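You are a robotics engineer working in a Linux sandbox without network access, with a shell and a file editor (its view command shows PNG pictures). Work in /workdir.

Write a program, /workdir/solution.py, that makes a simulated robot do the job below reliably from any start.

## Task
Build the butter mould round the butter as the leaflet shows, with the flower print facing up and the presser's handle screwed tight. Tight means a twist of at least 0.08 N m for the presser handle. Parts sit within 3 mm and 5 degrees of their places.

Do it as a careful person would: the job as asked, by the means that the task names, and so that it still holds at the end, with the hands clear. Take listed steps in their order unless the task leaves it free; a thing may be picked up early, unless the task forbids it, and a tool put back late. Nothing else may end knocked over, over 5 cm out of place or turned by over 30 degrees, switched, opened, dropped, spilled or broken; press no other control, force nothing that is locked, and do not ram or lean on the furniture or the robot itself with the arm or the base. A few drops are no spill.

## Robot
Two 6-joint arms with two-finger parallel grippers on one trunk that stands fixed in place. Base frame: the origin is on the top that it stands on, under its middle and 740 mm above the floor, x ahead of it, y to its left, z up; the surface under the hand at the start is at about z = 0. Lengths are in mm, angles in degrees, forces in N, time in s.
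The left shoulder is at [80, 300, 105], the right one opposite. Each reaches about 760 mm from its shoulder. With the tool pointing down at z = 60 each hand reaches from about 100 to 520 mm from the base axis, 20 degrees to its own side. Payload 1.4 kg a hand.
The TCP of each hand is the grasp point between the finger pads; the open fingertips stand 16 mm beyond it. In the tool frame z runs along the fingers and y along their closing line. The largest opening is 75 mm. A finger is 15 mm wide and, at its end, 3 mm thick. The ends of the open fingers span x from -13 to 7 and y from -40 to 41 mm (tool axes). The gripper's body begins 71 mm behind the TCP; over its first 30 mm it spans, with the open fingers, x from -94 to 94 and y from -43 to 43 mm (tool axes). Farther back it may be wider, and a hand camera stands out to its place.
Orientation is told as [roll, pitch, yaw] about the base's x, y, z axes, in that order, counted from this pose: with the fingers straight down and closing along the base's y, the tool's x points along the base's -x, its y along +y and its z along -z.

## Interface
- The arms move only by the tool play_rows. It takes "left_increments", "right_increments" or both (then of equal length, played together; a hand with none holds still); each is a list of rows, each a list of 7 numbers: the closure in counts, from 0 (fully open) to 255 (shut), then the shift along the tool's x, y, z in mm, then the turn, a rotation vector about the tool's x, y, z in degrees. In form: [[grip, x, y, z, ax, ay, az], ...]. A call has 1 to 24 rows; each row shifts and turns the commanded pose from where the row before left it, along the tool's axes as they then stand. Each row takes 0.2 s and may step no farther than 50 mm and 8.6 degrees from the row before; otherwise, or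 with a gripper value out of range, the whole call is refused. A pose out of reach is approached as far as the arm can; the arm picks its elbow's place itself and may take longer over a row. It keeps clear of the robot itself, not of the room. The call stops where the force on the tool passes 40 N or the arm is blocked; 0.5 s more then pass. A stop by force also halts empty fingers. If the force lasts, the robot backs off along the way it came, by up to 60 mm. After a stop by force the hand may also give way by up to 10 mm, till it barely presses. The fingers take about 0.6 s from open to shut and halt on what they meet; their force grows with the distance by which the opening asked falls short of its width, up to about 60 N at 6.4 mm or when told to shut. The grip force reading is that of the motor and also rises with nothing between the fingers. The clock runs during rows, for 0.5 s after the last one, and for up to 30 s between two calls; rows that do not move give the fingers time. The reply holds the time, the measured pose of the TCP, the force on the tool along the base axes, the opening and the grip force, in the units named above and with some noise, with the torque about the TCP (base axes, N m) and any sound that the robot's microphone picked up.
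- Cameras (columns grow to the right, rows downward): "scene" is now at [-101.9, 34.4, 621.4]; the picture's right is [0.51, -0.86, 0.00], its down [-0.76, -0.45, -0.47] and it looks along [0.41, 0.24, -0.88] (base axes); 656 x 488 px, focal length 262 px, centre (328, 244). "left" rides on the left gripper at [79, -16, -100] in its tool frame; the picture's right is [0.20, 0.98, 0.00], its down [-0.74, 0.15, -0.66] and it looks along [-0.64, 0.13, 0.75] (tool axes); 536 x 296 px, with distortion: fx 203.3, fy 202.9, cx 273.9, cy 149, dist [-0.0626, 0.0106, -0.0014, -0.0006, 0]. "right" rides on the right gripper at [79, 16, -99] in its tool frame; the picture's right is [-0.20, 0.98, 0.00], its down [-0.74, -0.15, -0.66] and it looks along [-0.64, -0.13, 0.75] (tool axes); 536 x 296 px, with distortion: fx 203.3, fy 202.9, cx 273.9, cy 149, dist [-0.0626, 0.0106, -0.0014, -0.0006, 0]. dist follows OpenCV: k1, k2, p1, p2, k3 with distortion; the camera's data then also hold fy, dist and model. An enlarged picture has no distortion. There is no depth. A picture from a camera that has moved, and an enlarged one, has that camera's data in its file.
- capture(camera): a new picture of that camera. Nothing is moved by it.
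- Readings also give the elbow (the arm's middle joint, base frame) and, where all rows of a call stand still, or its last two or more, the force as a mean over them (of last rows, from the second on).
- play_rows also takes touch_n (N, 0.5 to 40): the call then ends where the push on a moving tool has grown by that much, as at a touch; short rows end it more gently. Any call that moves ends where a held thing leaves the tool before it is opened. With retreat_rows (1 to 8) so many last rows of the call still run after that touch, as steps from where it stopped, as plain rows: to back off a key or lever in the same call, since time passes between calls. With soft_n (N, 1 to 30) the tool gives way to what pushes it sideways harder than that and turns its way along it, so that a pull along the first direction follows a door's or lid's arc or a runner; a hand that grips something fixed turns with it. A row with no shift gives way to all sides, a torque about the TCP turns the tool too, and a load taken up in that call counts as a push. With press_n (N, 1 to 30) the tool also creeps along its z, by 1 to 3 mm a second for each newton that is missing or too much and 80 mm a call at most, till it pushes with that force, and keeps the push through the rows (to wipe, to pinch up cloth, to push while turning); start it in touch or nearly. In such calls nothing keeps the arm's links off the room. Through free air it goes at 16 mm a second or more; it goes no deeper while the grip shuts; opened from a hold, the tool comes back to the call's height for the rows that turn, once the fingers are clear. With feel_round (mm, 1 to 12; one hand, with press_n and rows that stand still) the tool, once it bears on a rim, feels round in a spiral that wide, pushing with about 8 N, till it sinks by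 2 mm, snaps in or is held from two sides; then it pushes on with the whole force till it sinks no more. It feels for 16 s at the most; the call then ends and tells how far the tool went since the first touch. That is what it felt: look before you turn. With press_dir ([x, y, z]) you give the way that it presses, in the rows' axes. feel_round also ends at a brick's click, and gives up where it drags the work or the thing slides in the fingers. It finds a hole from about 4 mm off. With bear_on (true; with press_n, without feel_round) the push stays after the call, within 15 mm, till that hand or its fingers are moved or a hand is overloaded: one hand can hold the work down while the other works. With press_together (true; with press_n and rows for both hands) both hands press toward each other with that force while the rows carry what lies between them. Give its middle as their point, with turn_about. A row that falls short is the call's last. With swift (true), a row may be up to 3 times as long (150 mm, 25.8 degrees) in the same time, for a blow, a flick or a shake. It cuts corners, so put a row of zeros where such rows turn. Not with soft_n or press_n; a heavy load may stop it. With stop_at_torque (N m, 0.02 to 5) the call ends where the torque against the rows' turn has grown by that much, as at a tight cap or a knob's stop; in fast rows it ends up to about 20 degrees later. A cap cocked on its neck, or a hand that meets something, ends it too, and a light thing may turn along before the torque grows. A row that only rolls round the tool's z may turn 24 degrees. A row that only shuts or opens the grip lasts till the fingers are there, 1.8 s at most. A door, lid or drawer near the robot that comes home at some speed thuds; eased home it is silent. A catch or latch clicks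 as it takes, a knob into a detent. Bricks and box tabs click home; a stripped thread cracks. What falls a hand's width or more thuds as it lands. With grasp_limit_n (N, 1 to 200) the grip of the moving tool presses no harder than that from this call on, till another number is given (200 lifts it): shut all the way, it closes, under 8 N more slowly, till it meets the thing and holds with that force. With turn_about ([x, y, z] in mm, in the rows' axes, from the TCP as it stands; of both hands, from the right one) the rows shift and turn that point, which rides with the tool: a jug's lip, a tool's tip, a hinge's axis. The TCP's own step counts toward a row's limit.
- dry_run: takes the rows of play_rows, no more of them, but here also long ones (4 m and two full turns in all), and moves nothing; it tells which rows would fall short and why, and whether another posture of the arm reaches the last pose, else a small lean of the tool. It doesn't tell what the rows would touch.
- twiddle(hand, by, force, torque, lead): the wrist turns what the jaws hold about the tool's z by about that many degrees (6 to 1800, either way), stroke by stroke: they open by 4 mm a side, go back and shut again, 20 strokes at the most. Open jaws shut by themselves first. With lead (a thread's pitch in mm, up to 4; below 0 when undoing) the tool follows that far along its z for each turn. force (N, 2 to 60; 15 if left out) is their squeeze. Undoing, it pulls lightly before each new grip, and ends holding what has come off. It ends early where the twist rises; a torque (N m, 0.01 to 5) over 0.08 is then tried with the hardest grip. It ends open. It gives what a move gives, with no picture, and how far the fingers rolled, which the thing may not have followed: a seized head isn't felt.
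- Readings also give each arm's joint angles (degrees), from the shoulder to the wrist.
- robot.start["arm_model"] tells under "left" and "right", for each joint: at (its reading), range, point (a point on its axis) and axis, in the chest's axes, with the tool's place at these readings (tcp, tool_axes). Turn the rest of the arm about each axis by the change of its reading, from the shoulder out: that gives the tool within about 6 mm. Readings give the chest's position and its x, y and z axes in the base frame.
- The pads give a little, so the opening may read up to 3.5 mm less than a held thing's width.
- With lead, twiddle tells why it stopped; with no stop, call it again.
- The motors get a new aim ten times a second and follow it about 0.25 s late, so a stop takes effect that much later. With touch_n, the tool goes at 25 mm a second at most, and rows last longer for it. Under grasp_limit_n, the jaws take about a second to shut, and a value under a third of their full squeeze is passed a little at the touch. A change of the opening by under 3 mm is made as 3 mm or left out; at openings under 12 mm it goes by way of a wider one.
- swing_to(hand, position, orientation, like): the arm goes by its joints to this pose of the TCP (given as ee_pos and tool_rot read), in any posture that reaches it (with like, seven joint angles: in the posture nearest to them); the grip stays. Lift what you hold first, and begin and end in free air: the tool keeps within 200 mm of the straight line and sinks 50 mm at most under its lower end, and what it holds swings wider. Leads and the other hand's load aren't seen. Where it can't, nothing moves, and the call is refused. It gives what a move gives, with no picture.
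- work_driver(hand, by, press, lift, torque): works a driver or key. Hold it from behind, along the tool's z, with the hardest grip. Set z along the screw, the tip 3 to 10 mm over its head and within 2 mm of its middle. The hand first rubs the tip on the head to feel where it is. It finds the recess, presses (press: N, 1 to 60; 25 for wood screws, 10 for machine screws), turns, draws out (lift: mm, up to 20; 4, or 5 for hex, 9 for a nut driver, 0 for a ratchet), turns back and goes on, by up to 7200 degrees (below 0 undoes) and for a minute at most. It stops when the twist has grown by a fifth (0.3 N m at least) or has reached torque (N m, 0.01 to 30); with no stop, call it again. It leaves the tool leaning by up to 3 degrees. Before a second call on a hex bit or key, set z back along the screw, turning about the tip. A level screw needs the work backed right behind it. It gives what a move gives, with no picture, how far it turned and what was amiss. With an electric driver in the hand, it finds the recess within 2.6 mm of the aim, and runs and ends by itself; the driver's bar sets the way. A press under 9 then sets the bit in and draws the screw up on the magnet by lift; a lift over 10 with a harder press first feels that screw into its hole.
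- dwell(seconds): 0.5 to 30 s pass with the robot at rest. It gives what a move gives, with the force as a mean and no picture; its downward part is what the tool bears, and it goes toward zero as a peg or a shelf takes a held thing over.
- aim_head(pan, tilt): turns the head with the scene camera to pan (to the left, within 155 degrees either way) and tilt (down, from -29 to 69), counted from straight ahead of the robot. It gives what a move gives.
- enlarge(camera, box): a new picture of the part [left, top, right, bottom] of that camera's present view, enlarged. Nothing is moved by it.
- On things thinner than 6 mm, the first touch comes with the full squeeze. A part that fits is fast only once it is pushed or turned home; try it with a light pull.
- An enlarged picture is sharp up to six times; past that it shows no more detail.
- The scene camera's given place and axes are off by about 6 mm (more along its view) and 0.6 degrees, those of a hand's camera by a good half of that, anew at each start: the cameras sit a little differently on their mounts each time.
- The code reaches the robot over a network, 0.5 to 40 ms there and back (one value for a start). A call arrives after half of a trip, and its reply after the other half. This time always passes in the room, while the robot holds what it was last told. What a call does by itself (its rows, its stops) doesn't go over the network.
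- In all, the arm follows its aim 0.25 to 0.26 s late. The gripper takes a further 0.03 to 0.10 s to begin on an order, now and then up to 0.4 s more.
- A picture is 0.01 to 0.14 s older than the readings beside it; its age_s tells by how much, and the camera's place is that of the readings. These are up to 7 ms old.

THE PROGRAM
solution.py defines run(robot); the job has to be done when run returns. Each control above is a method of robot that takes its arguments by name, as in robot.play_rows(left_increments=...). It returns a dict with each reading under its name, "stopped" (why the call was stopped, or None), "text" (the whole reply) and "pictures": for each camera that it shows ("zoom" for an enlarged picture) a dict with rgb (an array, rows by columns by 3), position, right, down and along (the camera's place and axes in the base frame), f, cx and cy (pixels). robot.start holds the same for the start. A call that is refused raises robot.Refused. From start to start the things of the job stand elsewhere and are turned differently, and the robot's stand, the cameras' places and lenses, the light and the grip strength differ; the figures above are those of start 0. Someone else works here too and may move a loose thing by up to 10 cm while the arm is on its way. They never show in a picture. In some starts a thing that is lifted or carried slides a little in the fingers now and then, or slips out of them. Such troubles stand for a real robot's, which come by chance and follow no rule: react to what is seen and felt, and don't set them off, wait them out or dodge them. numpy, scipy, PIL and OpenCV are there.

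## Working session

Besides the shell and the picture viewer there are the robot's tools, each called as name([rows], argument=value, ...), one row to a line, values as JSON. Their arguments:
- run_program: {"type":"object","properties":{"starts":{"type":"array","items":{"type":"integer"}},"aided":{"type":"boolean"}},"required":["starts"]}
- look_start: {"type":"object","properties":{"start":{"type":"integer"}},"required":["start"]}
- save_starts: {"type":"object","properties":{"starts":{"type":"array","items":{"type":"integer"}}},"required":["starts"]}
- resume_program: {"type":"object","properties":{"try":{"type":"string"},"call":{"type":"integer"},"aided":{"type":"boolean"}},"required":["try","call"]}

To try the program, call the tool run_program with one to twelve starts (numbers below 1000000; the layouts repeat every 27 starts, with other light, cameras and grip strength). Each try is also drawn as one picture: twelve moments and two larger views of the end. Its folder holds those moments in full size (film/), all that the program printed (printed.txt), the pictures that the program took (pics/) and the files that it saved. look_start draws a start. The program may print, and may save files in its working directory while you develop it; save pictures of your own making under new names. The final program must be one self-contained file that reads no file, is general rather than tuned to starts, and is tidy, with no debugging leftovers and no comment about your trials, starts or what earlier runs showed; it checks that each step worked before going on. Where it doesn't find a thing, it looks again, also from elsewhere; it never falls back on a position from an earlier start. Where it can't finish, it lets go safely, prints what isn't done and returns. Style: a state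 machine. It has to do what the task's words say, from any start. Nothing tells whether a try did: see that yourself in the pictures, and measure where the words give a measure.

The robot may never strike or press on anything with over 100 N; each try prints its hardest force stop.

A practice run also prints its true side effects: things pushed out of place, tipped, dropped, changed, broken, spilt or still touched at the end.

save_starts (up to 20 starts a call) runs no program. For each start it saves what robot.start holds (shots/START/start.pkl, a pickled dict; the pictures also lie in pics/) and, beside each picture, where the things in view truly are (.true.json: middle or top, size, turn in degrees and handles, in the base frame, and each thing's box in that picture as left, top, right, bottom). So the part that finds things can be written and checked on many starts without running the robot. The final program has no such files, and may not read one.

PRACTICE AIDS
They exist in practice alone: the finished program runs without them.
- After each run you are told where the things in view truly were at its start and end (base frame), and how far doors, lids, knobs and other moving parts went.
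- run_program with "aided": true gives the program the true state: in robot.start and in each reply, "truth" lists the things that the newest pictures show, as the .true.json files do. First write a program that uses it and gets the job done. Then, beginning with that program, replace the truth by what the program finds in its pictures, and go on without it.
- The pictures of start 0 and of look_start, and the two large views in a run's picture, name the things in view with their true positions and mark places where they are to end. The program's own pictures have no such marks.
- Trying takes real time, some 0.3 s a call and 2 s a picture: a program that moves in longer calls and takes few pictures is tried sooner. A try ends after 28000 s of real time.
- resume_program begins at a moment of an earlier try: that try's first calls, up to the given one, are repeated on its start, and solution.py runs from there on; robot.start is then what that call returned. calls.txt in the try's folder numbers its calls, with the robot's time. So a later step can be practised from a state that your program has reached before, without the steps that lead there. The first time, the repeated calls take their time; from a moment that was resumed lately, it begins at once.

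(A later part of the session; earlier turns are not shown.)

```bash
cd /workdir && cat src/world.py src/plan.py
```

```text
# ---------------------------------------------------------------- what is known of arms, cameras and things

Sighting = namedtuple("Sighting", "support weakest amount move surprise H before after")
UNSHARP = spread([0.12, 0.12, 0.12, 0.08, 0.08, 0.08])
SLACK = np.array([1.2, 1.2, 1.2, 0.3, 0.3, 0.3])


def kind_of(name):
    return name.split()[0]


class World:
    """A tree of poses, each in its parent's axes, that one Kalman filter estimates together."""

    def __init__(self, arms, start):
        self.arms, self.value, self.parent, self.slot = arms, {}, {}, {}
        self.cov = np.zeros((0, 0))
        self.seen_at = {side: arm.q for side, arm in arms.items()}
        self.put("head", np.eye(4), spread(np.zeros(6)))
        self.put("scene camera", np.eye(4), spread([4, 4, 8, 0.45, 0.45, 0.45]), "head")
        for side in arms:
            self.add_arm(side, inv(tool_pose(start, side)) @ camera_pose(start["pictures"][side]))
        self.first_cov = self.cov.copy()

    def add_arm(self, side, lens):
        """Joints read off by some degrees, in such a way that the tool's position reads about true where it starts."""
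        self.put(side + " stand", np.eye(4), spread([4, 4, 4, 0.2, 0.2, 0.1], pose(None, MOUNT[side])))
        self.put(side + " joints", np.zeros(6), spread([1, 1, 1, 4, 2, 3.5]), side + " stand")
        self.put(side, np.eye(4), spread(SLACK), side + " joints")
        self.put(side + " camera", lens, spread([2, 2, 2, 0.3, 0.3, 0.3]), side)
        q, mix = self.arms[side].q, np.eye(len(self.cov))
        mix[self.slot[side + " stand"], self.slot[side + " joints"]][:3] = (forward(side, q) - forward(side, q + np.eye(6)))[:, :3, 3].T
        self.cov = mix @ self.cov @ mix.T

    def put(self, name, value, cov, parent=None):
        if name not in self.slot:
            self.slot[name] = slice(len(self.cov), len(self.cov) + 6)
            self.cov = np.pad(self.cov, (0, 6))
        at = self.slot[name]
        self.cov[at], self.cov[:, at] = 0, 0
        self.cov[at, at], self.value[name], self.parent[name] = cov, value, parent

    def loosen(self, name, cov):
        self.cov[self.slot[name], self.slot[name]] += cov

    def unsettle(self, side):
        """Doubt an arm's readings as much as at the start."""
        at = slice(self.slot[side + " stand"].start, self.slot[side + " joints"].stop)
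        self.cov[at, at] += self.first_cov[at, at]

    def saved(self):
        return self.value.copy(), self.parent.copy(), self.cov.copy(), self.seen_at.copy()

    def restore(self, saved):
        self.value, self.parent, cov, self.seen_at = (part.copy() for part in saved)
        self.cov = np.pad(cov, (0, len(self.cov) - len(cov)))

    def forget(self, name):
        for child in self.children(name):
            self.forget(child)
        self.value.pop(name, None)

    def children(self, name):
        return [n for n in self.value if self.parent[n] == name]

    def things(self):
        return [n for n in self.value if kind_of(n) in BULK]

    def drift(self, side):
        """The part of an arm's error that its joint offsets miss changes as the arm moves."""
        travel = np.linalg.norm(self.arms[side].q - self.seen_at[side])
        if travel > 0.15:
            kept, at = np.exp(-travel / 90 - 0.02), self.slot[side]
            self.value[side] = twist(untwist(self.value[side]) * kept)
            self.cov[at] *= kept
            self.cov[:, at] *= kept
            self.loosen(side, spread(SLACK) * (1 - kept ** 2))
            self.seen_at[side] = self.arms[side].q

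    def local(self, name):
        if name.endswith("joints"):
            return forward(kind_of(name), self.arms[kind_of(name)].q + self.value[name])
        if name in self.arms:
            self.drift(name)
        return self.value[name]

    def pose(self, name):
        return np.eye(4) if name is None else self.pose(self.parent[name]) @ self.local(name)

    def leverage(self, name):
        """How a small change of each estimate moves this frame, in its own axes."""
        if name is None:
            return np.zeros((6, len(self.cov)))
        back, own = inv(self.local(name)), np.eye(6)
        if name.endswith("joints"):
            side = kind_of(name)
            own = np.array([untwist(back @ T) * 100 for T in forward(side, self.arms[side].q + self.value[name] + own / 100)]).T
        H = adjoint(back) @ self.leverage(self.parent[name])
        H[:, self.slot[name]] += own
        return H

    def joints_for(self, side, T):
        """The joint readings at which the tool truly has this pose, or these."""
        return inverse(side, inv(self.value[side + " stand"]) @ T @ inv(self.local(side))) - self.value[side + " joints"]

    def tool_at(self, side, q):
        return self.value[side + " stand"] @ forward(side, q + self.value[side + " joints"]) @ self.local(side)

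    def shape(self, name):
        return make_hand(self.arms[name].reading("opening")) if name in self.arms else SHAPES[kind_of(name)]

    def limbs(self):
        """Boxes round the mast and the arms, down to the hands' motors and cameras."""
        boxes = [(MAST, (-22, 22, -22, 22, 0, 550))]
        for side, arm in self.arms.items():
            upper, fore, link, tool = (self.value[side + " stand"] @ T for T in frames(side, arm.q + self.value[side + " joints"]))
            bracket = tool @ turn("z", -11.4 * np.sign(MOUNT[side][1]))
            boxes += [(shift(*MOUNT[side]) @ turn("z", arm.q[0]), (-42, 60, -42, 42, -105, 38)), (upper, (-34, 34, -34, 34, 0, UPPER)),
                      (upper, (-45, 50, -50, 50, UPPER - 70, UPPER + 45)), (fore, (-75, 40, -45, 45, 0, FORE + 35)),
                      (link, (-100, 45, -45, 45, -30, LINK + 35)), (tool, (-80, -8, -36, 36, -200, -85)),
                      (bracket, (-8, 80, -9, 9, -120, -98)), (bracket, (70, 104, -16, 16, -126, -90))]
        return boxes

    def limb_corners(self):
        return [apply(T, grid(*np.reshape(box, (3, 2)))) for T, box in self.limbs()]

    def surroundings(self, view, leaving):
        """All that may hide a thing in this view or lie behind it."""
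        names = [n for n in [*self.things(), *self.arms] if n not in leaving]
        shapes = [self.shape(n).moved(self.pose(n)) for n in names]
        if view.camera == "scene camera":
            shapes += [Shape().solid(box_planes(box), "hand").moved(T) for T, box in self.limbs()]
        return Shape.joined(shapes)

    def sight(self, view, name, tries=3, along=()):
        """Fit a thing, and others along with it as one piece, to a picture, without believing it yet."""
        view.T, T = self.pose(view.camera), self.pose(name)
        H = self.leverage(name) - adjoint(inv(T) @ view.T) @ self.leverage(view.camera)
        before = H @ self.cov @ H.T + UNSHARP
        shape = Shape.joined([self.shape(name), *(self.shape(n).moved(inv(T) @ self.pose(n)) for n in along)])
        found = fit(shape, T, before, view, self.surroundings(view, [name, *along]), tries)
        move = untwist(inv(T) @ found.T)
        return Sighting(found.support, found.weakest, found.amount, move, move @ np.linalg.solve(before, move), H, before, found.cov)

    def believe(self, s):
        gain = np.linalg.solve(s.before, s.H @ self.cov).T
        self.cov -= gain @ (s.before - s.after) @ gain.T
        self.cov = (self.cov + self.cov.T) / 2
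        change = gain @ s.move
        for name, value in self.value.items():
            step = change[self.slot[name]]
            self.value[name] = value + step if name.endswith("joints") else value @ twist(step)


# ---------------------------------------------------------------- planning grips and paths

Grip = namedtuple("Grip", "T width slack depth drop cost")
Node = namedtuple("Node", "goal T entry skew")
Leg = namedtuple("Leg", "name side grip spin goal place cost")
# The heights over its place at which a part has to find its way into, or on to, something.
GATES = {"plate": [7], "butter": [-1.5], "side": [8], "end": [68], "yoke": [30, 8], "presser": [8], "handle": [14]}
# The height of the line about which a part may be tipped on its way in, and by how many degrees at each height.
SKEW_IN = {"yoke": (22, [0, 8, 20], [6, 12, 22]), "end": (0, [30, 55, 68], [0, 3, 7])}
SKEW_OUT = {"yoke": (36, [0], [25]), "butter": (24, [0, 30], [10, 20]), "plate": (6, [0, 10], [4, 12]),
            "presser": (8, [0, 10], [4, 12]), "side": (70, [0], [5]), "end": (62, [0], [5])}
CLEAR = 8.0


def hand_balls(side, opening):
    """Balls (x, y, z, radius) that fill the hand, in the tool's axes; the first are the points of the fingers' ends."""
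    half, eye = opening / 2, -17 if side == "left" else 17
    tips = [(x, s * (half + y), z, 0) for z, back, front, inner, outer in np.linspace(FINGER[0], FINGER[1], TIPS // 8)
            for x in (back, front) for y in (inner, outer) for s in (-1, 1)]
    bones = [(x, s * (half + y), z, r) for z, back, y, r in ((-25, -33, 7.5, 9), (-45, -52, 13, 14))
             for x in np.linspace(back, -2, 4) for s in (-1, 1)]
    body = [(x, y, -71, 21) for x in (-78, -44, -10) for y in (-max(half + 12, 28), 0, max(half + 12, 28))]
    rest = [(-44, 0, z, 38) for z in (-110, -150, -190)] + [(85, eye, -112, 25), (55, eye, -112, 18), (20, 0, -112, 18)]
    return np.array(tips + bones + body + rest, float)


TIPS = 64
HAND = len(hand_balls("left", 0))
UNDERSIDE = np.array([(-78, 0, -71, 21), (-44, 0, -110, 38), (87, 0, -107, 25), (-33, 0, -25, 9)], float)
ARM_BALLS = [np.array(b, float) for b in ([(0, 0, 264, 55), (0, 0, 190, 45)], [(-20, 0, z, 50) for z in (50, 120, 190, 252)],
                                          [(0, 0, 35, 42), (-30, 0, 74, 40), (-65, 0, 74, 40)])]


def pinch(top, width, depth, drop=0.0, xs=(0,), yaws=(0,), cost=0.0):
    """Grips at many leans about the closing line, with the fingertips this deep below a top face; they let go at the height drop."""
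    grips = []
    for lean in range(-45, 66, 5):
        a = np.radians(lean)
        low = max(z * np.cos(a) + u * np.sin(a) for u, z in ((6.5, 6), (-6, 6), (-25, -20)))
        grips += [Grip(top @ shift(x, 0, low - depth) @ turn("z", yaw) @ turn("y", 180 - lean) @ shift(z=-10),
                       width, min(18, 75 - width), depth, drop, cost + (lean / 45) ** 2) for x in xs for yaw in yaws]
    return grips


TOP = {kind: shift(z=bulk[2]) for kind, bulk in BULK.items()}
GRIPS = {
    "plate": pinch(TOP["plate"], 50, 9.5) + pinch(TOP["plate"], 50, 9.5, xs=(-42, -21, 21, 42), cost=1.0),
    "butter": pinch(TOP["butter"], 47, 32),
    "side": pinch(TOP["side"], 12, 20, 1, (-75, 0, 75), (0, 180)) + pinch(TOP["side"], 12, 24, 1, (-88, 88), (0, 180), 1.5)
    + pinch(TOP["side"], 12, 9, 5, yaws=(0, 180), cost=9.0),
    "end": pinch(TOP["end"], 11.4, 6.5, 3) + pinch(TOP["end"], 11.4, 6.5, 3, (-13, 13), cost=1.0)
    + pinch(TOP["end"], 11.4, 10, 9.5, cost=6.0) + pinch(TOP["end"], 58, 11, 14.5, yaws=(90,), cost=10.0),
    "yoke": pinch(TOP["yoke"], 14, 12, 1) + pinch(TOP["yoke"], 14, 12, 3, (-40, 40), cost=1.0),
    "presser": pinch(TOP["presser"], 50, 7.5, 5) + pinch(TOP["presser"], 50, 7.5, 5, (-42, -21, 21, 42), cost=2.0),
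    "handle": [Grip(shift(z=35) @ turn("y", 180 - lean) @ shift(z=-6), 36, 18, 26, 0, (lean / 120) ** 2) for lean in range(-130, 131, 5)],
}


def fits(kind, grip):
    """Whether the open hand keeps clear of the part itself."""
    balls, planes = hand_balls("left", grip.width + 6), SHAPES[kind].planes
    return ((planes[..., :3] @ apply(grip.T, balls[:, :3]).T - planes[..., 3:]).max(1) > 0.7 * balls[:, 3] + 1).all()


def righting_grips(kind):
    """Grips from all sides, to stand a fallen part up; a side board that lies flat is too wide for all but those on a corner tooth."""
    x, y, z, _ = BULK[kind]
    middle, half = (shift(z=32), [51, 7, 10]) if kind == "yoke" else (centre(kind), [x, y, z / 2])
    grips = []
    for R in Rotation.create_group("O").as_matrix().round() if kind not in ("butter", "handle") else []:
        along, across, up = np.abs(R.T @ half)
        if across < 31:
            xs = np.unique(np.clip([12 - along, 24 - along, 0, along - 24, along - 12], -max(along - 12, 0), max(along - 12, 0)))
            grips += pinch(middle @ pose(R) @ shift(z=up), 2 * across, min(2 * up - 2.2, 16), np.inf, xs, cost=1.0)[::2]
        if kind == "side" and R[0, 1] and R[1, 2]:
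            for end in (-95.25, 95.25):
                for grip in pinch(shift(end, 0, 72) @ pose(R) @ shift(z=6), 9.5, 10, np.inf, cost=3.0):
                    outward = (grip._replace(T=shift(z=d) @ grip.T, slack=10) for d in np.arange(3, 7.6, 0.5))
                    grips += itertools.islice((g for g in outward if fits(kind, g)), 1)
    return [grip for grip in grips if fits(kind, grip)]


def way_in(kind, part, hold):
    """The direction from which the fingers slide on to a part, and how far they go past its outline."""
    tool = part @ hold
    tilt = tool[..., 2, 1:2]
    way = UP - tilt * tool[..., :3, 1] - 0.15 * np.abs(tilt) * tool[..., :3, 2]
    way = (way / np.linalg.norm(way, axis=-1, keepdims=True))[..., None]
    tips = apply(tool, [(6.5, 0, 16), (-6, 0, 16), (-25, 0, -10)])
    return way[..., 0], (apply(part, corners(kind)[::1 + 12 * (kind == "handle")]) @ way).max((-2, -1)) - (tips @ way).min((-2, -1))


def skin(kind):
    """Balls that cover a carried thing."""
    x, y, z, r = BULK[kind]
    points = grid(np.linspace(-x, x, int(x / 8) + 1), np.linspace(-y, y, int(y / 12) + 1 + (y > 0)), [r, z / 2, z - r])
    return np.c_[points, np.full(len(points), r)]


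class Solids:
    """Boxes with rounded outlines, each given as a pose and a bulk."""

    def __init__(self, solids):
        self.frames = np.array([inv(T) for T, _ in solids], np.float32)
        self.sizes = np.array([size for _, size in solids], np.float32)

    def gaps(self, centres):
        """From each point to the nearest solid."""
        p = centres.reshape(-1, 3).astype(np.float32) @ np.swapaxes(self.frames[:, :3, :3], 1, 2) + self.frames[:, None, :3, 3]
        x, y, z, r = self.sizes.T[..., None]
        u, v = np.abs(p[..., 0]) - x, np.abs(p[..., 1]) - y
        aside = np.hypot(np.maximum(u, 0), np.maximum(v, 0)) + np.minimum(np.maximum(u, v), 0) - r
        over = np.abs(p[..., 2] - z / 2) - z / 2
        gap = np.hypot(np.maximum(aside, 0), np.maximum(over, 0)) + np.minimum(np.maximum(aside, over), 0)
        return gap.min(0).reshape(centres.shape[:-1])


def body(less):
    """The arms' feet and shoulders and the mast, as the robot keeps clear of them, less a margin."""
    solids = [(shift(*at[:2]), size) for at in MOUNT.values() for size in ((0, 71, 62, 45), (0, 0, 145, 47))]
    solids += [(np.eye(4), (0, 0, 52, 57)), (np.eye(4), (0, 0, 125, 37)), (shift(41) @ turn("y", -21), (0, 0, 700, 23 + less))]
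    return [(T, (x, y, z - less, r - less)) for T, (x, y, z, r) in solids]


BODY = Solids(body(0))


def from_upper_arm(upper, centres):
    own = (centres - upper[..., None, :3, 3]) @ upper[..., :3, :3]
    own[..., 2] -= np.clip(own[..., 2], 0, UPPER)
    return np.linalg.norm(own, axis=-1)


def own_gap(side, qs, balls):
    """How near the arm comes to where the robot, going by its readings, stops it short of its own body."""
    *links, tool = frames(side, qs)
    centres = apply(tool, balls[:HAND, :3])
    gaps = [np.minimum(BODY.gaps(centres), from_upper_arm(links[0], centres) - 48) - 0.65 * balls[:HAND, 3]]
    gaps += [BODY.gaps(apply(T, b[:, :3])) - 0.7 * b[:, 3] for T, b in zip(links[1:], ARM_BALLS[1:])]
    return np.concatenate(gaps, -1).min(-1)


class Room(Solids):
    """Everything that an arm has to keep clear of."""

    def __init__(self, world, leaving=()):
        self.world = world
        solids = [(world.pose(n) @ T, bulk) for n in world.things() if n not in leaving and world.parent[n] not in MOUNT
                  for T, bulk in HULLS[kind_of(n)]]
        super().__init__(solids + body(10) + [(shift(z=-1000), (2000, 2000, 1000, 0))])

    def clearance(self, side, qs, balls):
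        """For sets of joint readings: the gap of each of these balls in the tool's axes, then that of the arm, and last the own gap."""
        *links, _ = frames(side, qs + self.world.value[side + " joints"])
        centres = apply(self.world.tool_at(side, qs), balls[:, :3])
        gaps = np.minimum(self.gaps(centres), from_upper_arm(links[0], centres) - 35) - balls[:, 3]
        arm = np.concatenate([self.gaps(apply(T, b[:, :3])) - b[:, 3] for T, b in zip(links, ARM_BALLS)], -1)
        return np.c_[gaps, arm.min(-1), own_gap(side, qs, balls) - 3]


def strain(q):
    """The cost of a posture: nothing in the midst of the joints' ranges, without bound near their ends."""
    room = leeway(q, 6)
    return np.where(room > 1.5, np.minimum(8 / np.maximum(room, 1), 8) ** 1.5 * 0.5, np.inf)


def leaning(world, side, T, pivot, step, room, daring=0.0):
    """Joint readings for the tool's pose T, leaned outward about a point as far as the wrist needs it."""
    outward = flat(*pivot[:2], np.degrees(np.arctan2(*(pivot - MOUNT[side])[1::-1])), pivot[2])
    qs = world.joints_for(side, outward @ turn("y", -step * np.arange(24)) @ inv(outward) @ T)
    return np.clip(qs[np.argmax(np.minimum(leeway(qs, daring), room))], 0.5 - HIGH, HIGH - 0.5)


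def above(world, side, T, height):
    """Joint readings that hold the tool this much higher."""
    return leaning(world, side, shift(z=height) @ T, T[:3, 3] + height * UP, 3.0, 4.0)


def entering(world, side, skew, T, hold, height):
    """Joint readings, and their cost, that hold a part this much above the pose T, tipped as far as reach asks and fit allows."""
    pivot, heights, limits = skew or (0, [0], [0])
    skews = np.linspace(-1, 1, 21 if skew else 1) * np.interp(height, heights, limits)
    tools = shift(z=height) @ T @ shift(z=pivot) @ turn("x", skews) @ shift(z=-pivot) @ hold
    qs = world.joints_for(side, tools)
    costs = strain(qs) + np.abs(skews) / 3
    if np.isfinite(costs.min()):
        return qs[costs.argmin()], costs.min()
    return leaning(world, side, tools[leeway(qs).argmax()], T[:3, 3] + height * UP, 0.25, 1.5, 6.0), np.inf


def find_path(world, side, start, end, balls):
    """Joint stops that lead from start to end clear of everything, by way of raised or folded postures if need be."""
    room = Room(world)
    ends = room.clearance(side, np.array([start, end]), balls).min(0)

    def detours(q, swerves):
        T = world.tool_at(side, q)
        raised = [above(world, side, T, h) for h in (25, 60, 130)]
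        swerved = [[above(world, side, shift(*aside) @ T, 70)] for aside in swerves]
        return [[], raised[:1], raised[:2], raised, raised[:2] + [folded(q)], *swerved]

    known = {}

    def cost(a, b):
        key = (*a, *b)
        if key not in known:
            qs = between(a, b, 2.5)
            gaps = room.clearance(side, qs, balls)
            steps = np.linalg.norm(np.diff(world.tool_at(side, qs)[:, :3, 3], axis=0), axis=1)
            tight = np.clip(1 - gaps.min(1) / 35, 0, 2) ** 2
            barred = (gaps < np.minimum(CLEAR, ends - 1.0)).any() or leeway(qs[1:]).min() < min(1, leeway(start), leeway(end)) - 1
            known[key] = steps.sum() + np.abs(b - a).max() * 3 + 12 * steps @ (tight[1:] + tight[:-1]) + 1e5 * barred
        return known[key]

    for swerves in ([], circle(0, 0, 70, 8)):
        paths = [[start, *out, *back[::-1], end] for out, back in itertools.product(detours(start, swerves), detours(end, swerves))]
        price, path = min(((sum(map(cost, p, p[1:])), p) for p in paths), key=lambda pair: pair[0])
        if price < 1e5:
            return path[1:]
    return None


def lookout(world, sides, place, aside):
    """The arm, and its joint readings, whose camera best sees this place from above."""
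    options = []
    for side in sides:
        heading = np.degrees(np.arctan2(*(place - MOUNT[side])[1::-1]))
        qs = np.pad(grid(heading + np.arange(-30, 31, 10), np.arange(-40, 55, 5), np.arange(45, 135, 5)), ((0, 0), (0, 3))) + [0, 0, 0, 82, 0, 0]
        miss = np.linalg.norm(apply(world.tool_at(side, qs), [[-30, aside, 170]])[:, 0] - place, axis=1)
        miss += 1e3 * ((Room(world).clearance(side, qs, hand_balls(side, 75)).min(1) < 20) | (leeway(qs) < 2))
        miss += 3 * np.maximum(150 - world.tool_at(side, qs)[:, 2, 3], 0)
        options.append((miss.min(), side, qs[miss.argmin()]))
    return min(options)[1:]


def about(axis, degrees):
    return shift(*axis) @ turn("z", degrees) @ shift(*-axis)


def screw_sweep(world, side, tools, axis, margin=3):
    """How many degrees the tool can be turned clockwise round an upright axis."""
    fine = leeway(world.joints_for(side, about(axis, -np.arange(0, 141, 10)) @ tools[..., None, :, :])) > margin
    return 10 * np.cumprod(fine, -1).sum(-1) - 10


def entry_of(world, name):
    """How far a part has to be lifted to come free."""
    return {"rack": 14, "base": GATES[kind_of(name)][0], "presser": 14}.get(world.parent[name], 4)


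class Router:
    """Finds the cheapest way to bring a part to a goal: in one grip, or by setting it down to grip it anew."""

    def __init__(self, world, name, goals, failed, held, righting):
        self.world, self.name, self.kind, self.goals, self.failed = world, name, kind_of(name), goals, failed
        self.grips = GRIPS[self.kind] + (righting_grips(self.kind) if righting else []) + ([held] if held else [])
        self.holds, self.drops, self.prices = (np.array([getattr(g, field) for g in self.grips]) for field in ("T", "drop", "cost"))
        self.rests = [np.eye(4)] + (toppled(self.kind) if righting or self.kind == "handle" else [])
        self.rests += [TOP[self.kind] @ turn("x", 180)] * bool(world.pose(name)[2, 2] < -0.99)
        self.spins = turn("z", np.array(SPINS.get(self.kind, [0, 180]), float))
        self.room = Room(world, [name])
        self.nodes = [Node(None, world.pose(name), entry_of(world, name), SKEW_OUT.get(self.kind))]
        self.nodes += [Node(goal, T, GATES[self.kind][0], SKEW_IN.get(self.kind)) for goal, T in goals.items()]
        self.costs = np.array([self.reach(node) for node in self.nodes])
        self.checked = set()
        if held:
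            start = 0, 0, list(MOUNT).index(world.parent[name]), len(self.grips) - 1
            self.costs[0] = np.inf
            self.costs[start] = 0
            self.checked.add(start)

    def reach(self, node):
        """Costs by the arms' reach alone, for each spin, arm and grip."""
        goal, T, entry, skew = node
        costs = np.full((len(self.spins), 2, len(self.grips)), np.inf, np.float32)
        parts = (T @ self.spins)[:, None]
        tools = parts @ self.holds
        rise = np.maximum(entry + CLEAR, way_in(self.kind, parts, self.holds)[1] + 5 + (self.drops if goal else 0))
        lowest = (tools[..., 2, :3] @ UNDERSIDE[:, :3].T - UNDERSIDE[:, 3]).min(-1) + tools[..., 2, 3]
        usable = (np.abs(tools[..., 2, 1]) < (0.9 if node is self.nodes[0] and self.kind != "handle" else 0.3)) & (lowest > 0) & (rise < 150)
        for s, side in enumerate(MOUNT):
            near = usable & (np.linalg.norm(tools[..., :2, 3] - MOUNT[side][:2], axis=-1) < 700)
            lifted = tools[near]
            lifted[:, 2, 3] += rise[near]
            costs[:, s][near] = np.maximum(*(strain(self.world.joints_for(side, tool)) for tool in (tools[near], lifted)))
            for k, g in np.argwhere(near & (costs[:, s] > 0.5) & np.isfinite(self.drops)) if skew else []:
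                costs[k, s, g] = max(entering(self.world, side, skew, parts[k, 0], self.holds[g], h)[1] for h in (0, rise[k, g]))
            if goal == "handle":
                onward = screw_sweep(self.world, side, shift(z=entry) @ tools, T[:3, 3])
                costs[:, s] += np.where(onward >= 40, 3 - np.minimum(onward, 120) / 40 + 30 * (1 + tools[..., 2, 2]), np.inf)
            costs[:, s] += 8 * tools[..., 2, 1] ** 2 + self.prices / 2
        return costs

    def check(self, n, k, s, g):
        """Add the cost of coming close to other things, to the robot's body, and to postures that have failed."""
        (goal, T, entry, skew), grip, side = self.nodes[n], self.grips[g], list(MOUNT)[s]
        part, skew = T @ self.spins[k], skew if np.isfinite(grip.drop) else None
        way, sunk = way_in(self.kind, part, grip.T)
        low = grip.drop if goal else 0
        qs = [entering(self.world, side, skew, shift(*h * (way - UP)) @ part, grip.T, h)[0]
              for h in np.linspace(low, max(entry + CLEAR, low + sunk + 5), 3)]
        qs.append(above(self.world, side, shift(*sunk * way) @ part @ grip.T, 60))
        gaps = self.room.clearance(side, np.array(qs), hand_balls(side, grip.width + (6 if goal else grip.slack)))
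        tips, rest, own = gaps[:3, :TIPS].min(), gaps[:3, TIPS:-1].min(), gaps[:, -1].min()
        barred = tips < (3 if goal and self.kind == "side" else 0.9) or rest < -6 or own < -3
        shun = sum(2.5 * np.exp(-np.sum((q - qs[0]) ** 2) / 200) for arm, q in self.failed if arm == side)
        self.costs[n, k, s, g] += np.inf if barred else 2 * max(0, 1 - rest / 15) ** 2 + max(0, -rest) + 0.4 * max(0, 15 - own) + shun
        self.checked.add((n, k, s, g))

    def add_rests(self, free):
        """Offer places on the table where the part may be set down."""
        for step in np.argwhere(np.isfinite(self.costs)).tolist():
            if tuple(step) not in self.checked:
                self.check(*step)
        spots = []
        for rest in self.rests if np.isfinite(self.costs[0]).any() else []:
            x, y, _ = np.ptp(apply(rest, corners(self.kind)), axis=0) / 2
            ring = np.c_[circle(0, 0, max(x, 40) + 20, 12), np.full(12, 60)]
            area = grid(np.linspace(-x - 15, x + 15, 9), np.linspace(-y - 25, y + 25, 5), [0])
            period = 360 // len(self.spins) if rest[2, 2] > 0.9 else 360
            for place in grid(np.arange(120, 560, 45), np.arange(-630, 631, 45), range(0, period, 45 if self.kind == "handle" else 30)):
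                T = flat(*place)
                if self.room.gaps(apply(T, area) + 22 * UP).min() > 15 and free(apply(T, area)):
                    spots.append((Node(None, T @ rest, 4, None), 1 - self.room.gaps(apply(T, ring)).min() / 60))
        spots = [spots[i] for i in np.random.default_rng(0).permutation(len(spots))[:1000]]
        self.nodes += [node for node, _ in spots]
        self.costs = np.array([*self.costs, *(self.reach(node) + 0.5 * crowding for node, crowding in spots)])

    def route(self, busy, most):
        """The first leg of the best route of at most so many legs."""
        first_rest = 1 + len(self.goals)
        for _ in range(400):
            costs = self.costs.min(1).reshape(len(self.nodes), -1)
            left = np.where(np.arange(len(self.nodes)) < first_rest, 0.0, np.inf).astype(np.float32)
            left[0], stages = np.inf, []
            for _ in range(most):
                onward = costs + left[:, None]
                carry = onward.min(0)
                stages.append((onward, costs + carry))
                left[first_rest:] = stages[-1][1][first_rest:].min(1) + 3.0
            total = costs[0] + carry + np.repeat([0 if side == busy else 0.4 for side in MOUNT], len(self.grips))
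            if not np.isfinite(total.min()):
                return None
            steps, n, hold = [], 0, total.argmin()
            for stage in range(most - 1, -1, -1):
                s, g = divmod(hold, len(self.grips))
                steps += [(m, self.costs[m, :, s, g].argmin(), s, g) for m in (n, stages[stage][0][:, hold].argmin())]
                n = steps[-1][0]
                if n < first_rest:
                    break
                hold = stages[stage - 1][1][n].argmin()
            unchecked = set(steps) - self.checked
            if not unchecked:
                (_, k, s, g), (n, j, _, _) = steps[:2]
                goal, T = self.nodes[n][:2]
                place = T @ self.spins[j] @ inv(self.spins[k])
                return Leg(self.name, list(MOUNT)[s], self.grips[g], self.spins[k], goal, place, total.min())
            for step in unchecked:
                self.check(*step)
        return None


def choose_leg(world, names, goals, busy, free, failed, held=None):
    """The next move for any of these like parts toward any of these goals; the simplest routes are tried first."""
    legs = []
    for most, righting, enough in ((1, False, 6), (3, False, 18), (4, True, np.inf)):
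        for name in names:
            router = Router(world, name, goals, failed, held, righting)
            if most > 1:
                router.add_rests(free)
            legs += filter(None, [router.route(busy, most)])
        if any(leg.cost < enough for leg in legs):
            return min(legs, key=lambda leg: leg.cost)
    return None
```

```bash
cd /workdir && sed -n 1,300p src/job.py
```

```text
# ---------------------------------------------------------------- the job

PARK = {"left": np.array([135.0, 55, 35, 28, 0, 0]), "right": np.array([-135.0, 55, 35, 28, 0, 0])}
OVERLOOK = [-15, 105, 80, 0]
OTHER = {"left": "right", "right": "left"}
HANDLE_SQUEEZE = 18.0
TIGHT = 0.11
PATIENCE = 12


class Job:
    """The state machine: each state is a method that returns the next state, or raises a Setback."""

    def __init__(self, robot):
        self.robot = robot
        self.arms = {side: Arm(robot, side) for side in MOUNT}
        self.world = World(self.arms, robot.start)
        self.eyes = Eyes(robot, self.world)
        self.filled, self.trued, self.failed, self.twists = {}, set(), [], []
        self.leg = self.source = self.intent = self.trouble = self.gates = None
        self.setbacks = self.moves = self.progress = self.nudges = 0

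    def run(self, state):
        while state:
            mark(self, state)
            try:
                state = state()
            except (Setback, self.robot.Refused) as trouble:
                trace("SETBACK", trouble)
                self.setbacks, self.trouble = self.setbacks + 1, trouble
                state = self.recover if self.setbacks < PATIENCE else self.give_up

    # ---- helpers

    @property
    def arm(self):
        return self.arms[self.leg.side]

    @property
    def kind(self):
        return kind_of(self.leg.name)

    def carrying(self):
        return self.leg is not None and self.leg.name in self.world.children(self.leg.side)

    def gripping(self):
        narrowest, width = 0.7 * self.leg.grip.width, self.leg.grip.width
        return narrowest < self.arm.reading("opening") < width + 2.5 and self.arm.reading("finger_force") > 1

    def balls(self, side):
        held = [np.c_[apply(self.world.value[n], skin(kind_of(n))[:, :3]), skin(kind_of(n))[:, 3]]
                for n in self.world.children(side) if kind_of(n) in BULK]
        return np.concatenate([hand_balls(side, self.arms[side].reading("opening")), *held])

    def travel(self, side, q, speed=1.0):
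        arm = self.arms[side]
        path = find_path(self.world, side, arm.q, q, self.balls(side))
        trace("travel", side, q, "none" if path is None else len(path))
        if path is None:
            raise Setback(f"the {side} arm has no clear way")
        arm.swing(path, speed)

    def rise(self, height):
        """Lift the hand, a little aside where the robot's body is in the way."""
        world, side = self.world, self.leg.side
        paths = [np.array([above(world, side, shift(*h * aside) @ world.pose(side), h) for h in np.linspace(3, height, 5)])
                 for aside in np.r_[[[0, 0]], circle(0, 0, 0.25, 8), circle(0, 0, 0.5, 8)]]
        self.arm.follow(max(paths, key=lambda qs: min(own_gap(side, qs[1:], self.balls(side)).min(), 8)), 0.3)

    def hover(self, tool, height, speed):
        """Go over a pose of the tool; a hand whose camera leans under it is drawn back, as far as there is room, to see below."""
        world, side = self.world, self.leg.side
        back = -tool[:2, 2] * (tool[2, 0] < -0.45)
        qs = np.array([above(world, side, shift(*distance * back) @ tool, height) for distance in (80, 55, 30, 0)])
        room = np.minimum(Room(world).clearance(side, qs, self.balls(side)).min(1), 15)
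        self.travel(side, qs[np.argmax(room + 10 * np.minimum(np.r_[leeway(qs[:-1]), 2], 2))], speed)

    def parked(self, side):
        return np.abs(self.arms[side].q - PARK[side]).max() < 5

    def park(self, side):
        if not self.parked(side):
            self.travel(side, PARK[side])

    def gauge(self, side):
        """Before an arm's first work, look over the table with its camera to learn how far its readings are off."""
        eyes = self.eyes
        offsets = [eyes.middle(name) - MOUNT[side] for name in eyes.landmarks() if side not in self.trued]
        for x, y, _ in sorted(offsets, key=lambda offset: not 240 < np.linalg.norm(offset) < 555)[:4]:
            self.travel(side, np.r_[np.clip(np.degrees(np.arctan2(y, x)), -60, 60), OVERLOOK, 0])
            if eyes.true_up(eyes.snap(side)):
                break
        self.trued.add(side)

    def seat(self, goal):
        """A part's place, going by how the mould really stands."""
        world, T = self.world, PLACES[goal]
        if kind_of(goal) in ("end", "yoke", "presser"):
            a, b = (apply(world.value[self.filled[side]] @ inv(PLACES[side]), [T[0, 3], PLACES[side][1, 3], 93])
                    for side in ("side A", "side B"))
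            skew = np.degrees((b[0] - a[0]) / 64) if goal != "presser" else 0
            T = flat(*((a + b) / 2)[:2], skew) @ shift(-T[0, 3]) @ T
        if goal == "handle":
            return world.pose("presser") @ shift(z=BULK["presser"][2])
        return world.pose("base") @ T

    def target(self):
        return self.seat(self.leg.goal) @ self.leg.place if self.leg.goal else self.leg.place

    def misplacement(self):
        """Shift and turn of the part from its target, in the target's axes."""
        return untwist(inv(self.target()) @ self.world.pose(self.leg.name))

    def pick_posture(self, height):
        """The posture that is this far back from the grip, along the fingers' way in."""
        leg, part = self.leg, self.source @ self.leg.spin
        way, skew = way_in(self.kind, part, leg.grip.T)[0], SKEW_OUT.get(self.kind) if np.isfinite(leg.grip.drop) else None
        return entering(self.world, leg.side, skew, shift(*height * (way - UP)) @ part, leg.grip.T, height)[0]

    def place_posture(self, height, offset=np.eye(4)):
        leg, skew = self.leg, SKEW_IN.get(self.kind) if self.leg.goal else None
        return entering(self.world, leg.side, skew, self.target() @ offset, inv(self.world.value[leg.name]), height)[0]

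    def descend(self, height, speed):
        """Go to this height over the next gate, a side board at a slant that keeps it off the butter; tells how far off it ends."""
        gate, aside = self.gates[0], (height - 3) * (self.kind == "side")
        self.arm.follow([self.place_posture(gate + height, shift(y=aside))], speed, free=gate == GATES[self.kind][0])
        trace("  fk ", self.misplacement(), self.arm.aim - self.arm.q)
        return np.linalg.norm((self.misplacement()[:3] - [0, aside, gate + height]) * [1, 1, 0.3])

    def floor(self):
        """The height over its place at which a part is let go, so that the fingers touch nothing below."""
        leg = self.leg
        tips = apply(inv(self.world.value[leg.name]), hand_balls(leg.side, leg.grip.width)[:TIPS, :3])
        deeper = BULK[self.kind][2] - leg.grip.depth - tips[:, 2].min()
        return np.clip(leg.grip.drop + deeper * (leg.grip.drop > 1), 0, max(GATES[self.kind][-1] - 3, 0))

    def watch(self):
        """Look at the carried part and the mould together, as a whole and close up."""
        leg, eyes = self.leg, self.eyes
        if not self.gripping():
            raise Setback(f"the {leg.name} has left the fingers")
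        views = eyes.views(leg.side, leg.name)
        if leg.goal:
            eyes.note_mould(views)
        eyes.note_held(views, leg.name)
        show(self, views, "watch")
        trace("watch", self.misplacement(), "in hand", untwist(self.world.value[leg.name] @ leg.spin @ leg.grip.T))

    def see_flower(self, views):
        """A print plate that is taken to lie the right way up has to show its flower."""
        T = self.world.pose(self.leg.name)
        if self.kind == "plate" and T[2, 2] > 0.9 and not any(flowered(view, T) for view in views):
            self.eyes.lose(self.leg.name)
            raise Setback("the plate lies flower down")

    def close(self):
        """Grip firmly; the butter is held by an opening just under its width, which squeezes it with a few newtons."""
        arm, width = self.arm, self.leg.grip.width
        if self.kind != "butter":
            return arm.shut(HANDLE_SQUEEZE if self.kind == "handle" else 200)
        for opening in width - np.array([1.9, 2.5, 3.1]):
            arm.open(width + 3)
            arm.open(opening, 4)
            trace("butter", opening, arm.reading("opening"), arm.reading("finger_force"))
            if arm.reading("finger_force") > 2:
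                break

    def astray(self, goal, name):
        """How far a part is from a place, as a share of what the job allows; a side board has to be upright for the yokes."""
        kind, middle = kind_of(name), shift(z=BULK[kind_of(name)][2] / 2)
        T = inv(PLACES[goal] @ middle) @ self.world.value[name] @ middle
        off = min((untwist(T @ turn("z", spin)) for spin in SPINS.get(kind, [0, 180])), key=np.linalg.norm)
        trace("  off", name, off) if np.linalg.norm(off) < 20 else 0
        return max(np.linalg.norm(off[:3]) / 3, np.linalg.norm(off[3:]) / (3 if kind == "side" else 5))

    def take_stock(self):
        """Which places are filled, going by where the parts were last seen; what is shut in by later parts has to stay."""
        world = self.world
        filled = {goal: name for goal, name in self.filled.items() if name in world.value and shut_in(world, name)}
        for goal in PLACES:
            allowed = (0.5 if goal == "butter" and "side" not in map(kind_of, world.children("base")) else 1) * (1 + self.setbacks / 10)
            for name in world.children("base"):
                if kind_of(name) == kind_of(goal) and self.astray(goal, name) < allowed:
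                    filled[goal] = name
        self.filled = filled

    # ---- states: getting ready

    def wake(self):
        """Raise each hand, find its camera's true place by its fingers, and swing the arm out of the head's view."""
        for side, arm in self.arms.items():
            raised = np.array([-np.sign(MOUNT[side][1]) * 10, -5, 85, 20, 0, 0])
            arm.swing([arm.q - [0, 35, 0, 0, 0, 0], raised])
            for opening in (75, 25):
                arm.open(opening)
                self.eyes.note(self.eyes.snap(side), side, tries=2, least=(0.3, 0))
            trace("lens", side, untwist(inv(self.eyes.mount[side]) @ self.world.value[side + " camera"]))
            arm.swing([np.r_[PARK[side][0], raised[1:]], PARK[side]])
        return self.survey

    def survey(self):
        for side in MOUNT:
            self.park(side)
        self.eyes.survey()
        self.take_stock()
        return self.choose

    def choose(self):
        """Plan the next move for the first step of the leaflet that is not done."""
        world = self.world
        wanting = [goal for goal in PLACES if goal not in self.filled]
        if not wanting:
            return self.finish
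        kind = kind_of(wanting[0])
        names = [n for n in world.things() if kind_of(n) == kind and n not in self.filled.values()]
        names, held = [n for n in names if world.parent[n] == "base"] or names, None
        if self.carrying():
            names, held = [self.leg.name], self.leg.grip._replace(T=inv(world.value[self.leg.name]))
        elif self.eyes.missing():
            return self.rummage
        if not names or "base" not in world.value:
            return self.scout
        goals = {goal: self.seat(goal) for goal in wanting if kind_of(goal) == kind}
        leg = choose_leg(world, names, goals, self.leg and self.leg.side, self.eyes.bare, self.failed, held)
        self.moves += 1
        if leg is None or self.moves > 3 * PATIENCE:
            raise Setback(f"the hands cannot bring the {kind} to its place")
        self.leg = leg._replace(place=inv(goals[leg.goal]) @ leg.place) if leg.goal else leg
        trace("LEG", leg.name, leg.side, leg.goal, "lean", np.degrees(np.arctan2(-leg.grip.T[2, 0], -leg.grip.T[2, 2])), leg.grip.T[:3, 3], leg.cost, leg.place[:3, 3], leg.grip.width)
        if held:
            return self.carry
        if not self.parked(OTHER[leg.side]):
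            self.park(OTHER[leg.side])
        return self.approach if leg.side in self.trued else self.true_up

    def true_up(self):
        self.gauge(self.leg.side)
        return self.choose

    # ---- states: moving a part

    def approach(self):
        """Bring the hand over the part and find it with the hand's camera."""
        leg, world = self.leg, self.world
        self.source = world.pose(leg.name)
        self.intent = self.pick_posture(0)
        way, sunk = way_in(self.kind, self.source @ leg.spin, leg.grip.T)
        self.arm.open(leg.grip.width + leg.grip.slack)
        self.hover(shift(*sunk * way) @ self.source @ leg.spin @ leg.grip.T, 70, 1.0)
        view = self.eyes.snap(leg.side)
        found = self.eyes.take_in(view, leg.name) or self.eyes.take_in(self.eyes.close_up(leg.name), leg.name)
        show(self, view, "approach")
        if not found:
            self.eyes.lose(leg.name, self.setbacks > 0)
            raise Setback(f"the {leg.name} is gone")
        moved = untwist(inv(self.source) @ world.pose(leg.name))
        if np.abs(moved).max() > 15:
            raise Setback(f"the {leg.name} has been moved")
        return self.grasp

    def grasp(self):
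        """Look again from close by, come down round the part, grip it and lift it clear."""
        leg, world, arm, kind = self.leg, self.world, self.arm, self.kind
        self.source = world.pose(leg.name)
        sunk = way_in(kind, self.source @ leg.spin, leg.grip.T)[1]
        self.travel(leg.side, self.pick_posture(sunk + 12), 0.7)
        views = [self.eyes.snap(leg.side), self.eyes.snap(leg.side, apply(self.source @ leg.spin, leg.grip.T[:3, 3]), 80)]
        seen = self.eyes.recheck(views, leg.name, [(world.value[leg.name], spread([4, 3, 2.5, 1, 1, 2]), 0.1)], 1)
        show(self, views, "grasp")
        if not seen:
            raise Setback(f"the {leg.name} is not under the hand")
        if leg.goal and kind == "side" and np.abs(self.misplacement()[:3]).max() < 3:
            return self.straighten
        self.source = world.pose(leg.name)
        self.see_flower(views)
        arm.settle(self.pick_posture(sunk + 8), 3)
        arm.follow([self.pick_posture(h) for h in np.linspace(sunk + 3, 3, 4)], 0.3)
        arm.settle(self.pick_posture(0.7), 2)
        off = untwist(inv(world.pose(leg.side)) @ self.source @ leg.spin @ leg.grip.T)
        self.close()
        trace("grasp", off, arm.reading("opening"), arm.reading("finger_force"))
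        if not self.gripping():
            arm.open(leg.grip.width + leg.grip.slack)
            raise Setback(f"the fingers missed the {leg.name}")
        lift, on_stud = max(entry_of(world, leg.name) + CLEAR, 20), world.parent[leg.name] == "presser"
        nominal = inv(leg.spin @ leg.grip.T)
        doubt = [1.5, 0.5, 1.5, 4, 4, 4] if kind == "handle" else [1.2, 0.3, 1.2, 0.6, 1.5, 0.6]
        world.put(leg.name, twist(off * [1, 0, 1, 0, 1, 0]) @ nominal, spread(doubt, inv(nominal)), leg.side)
        if on_stud:
            return self.screw
        arm.follow([self.pick_posture(h) for h in np.linspace(2, lift, 4)], 0.25)
        return self.carry

    def straighten(self):
        """A side board that leans in its slot is drawn upright by closing the fingers lightly round where it belongs."""
        leg, world, arm = self.leg, self.world, self.arm
        self.source = self.target()
```

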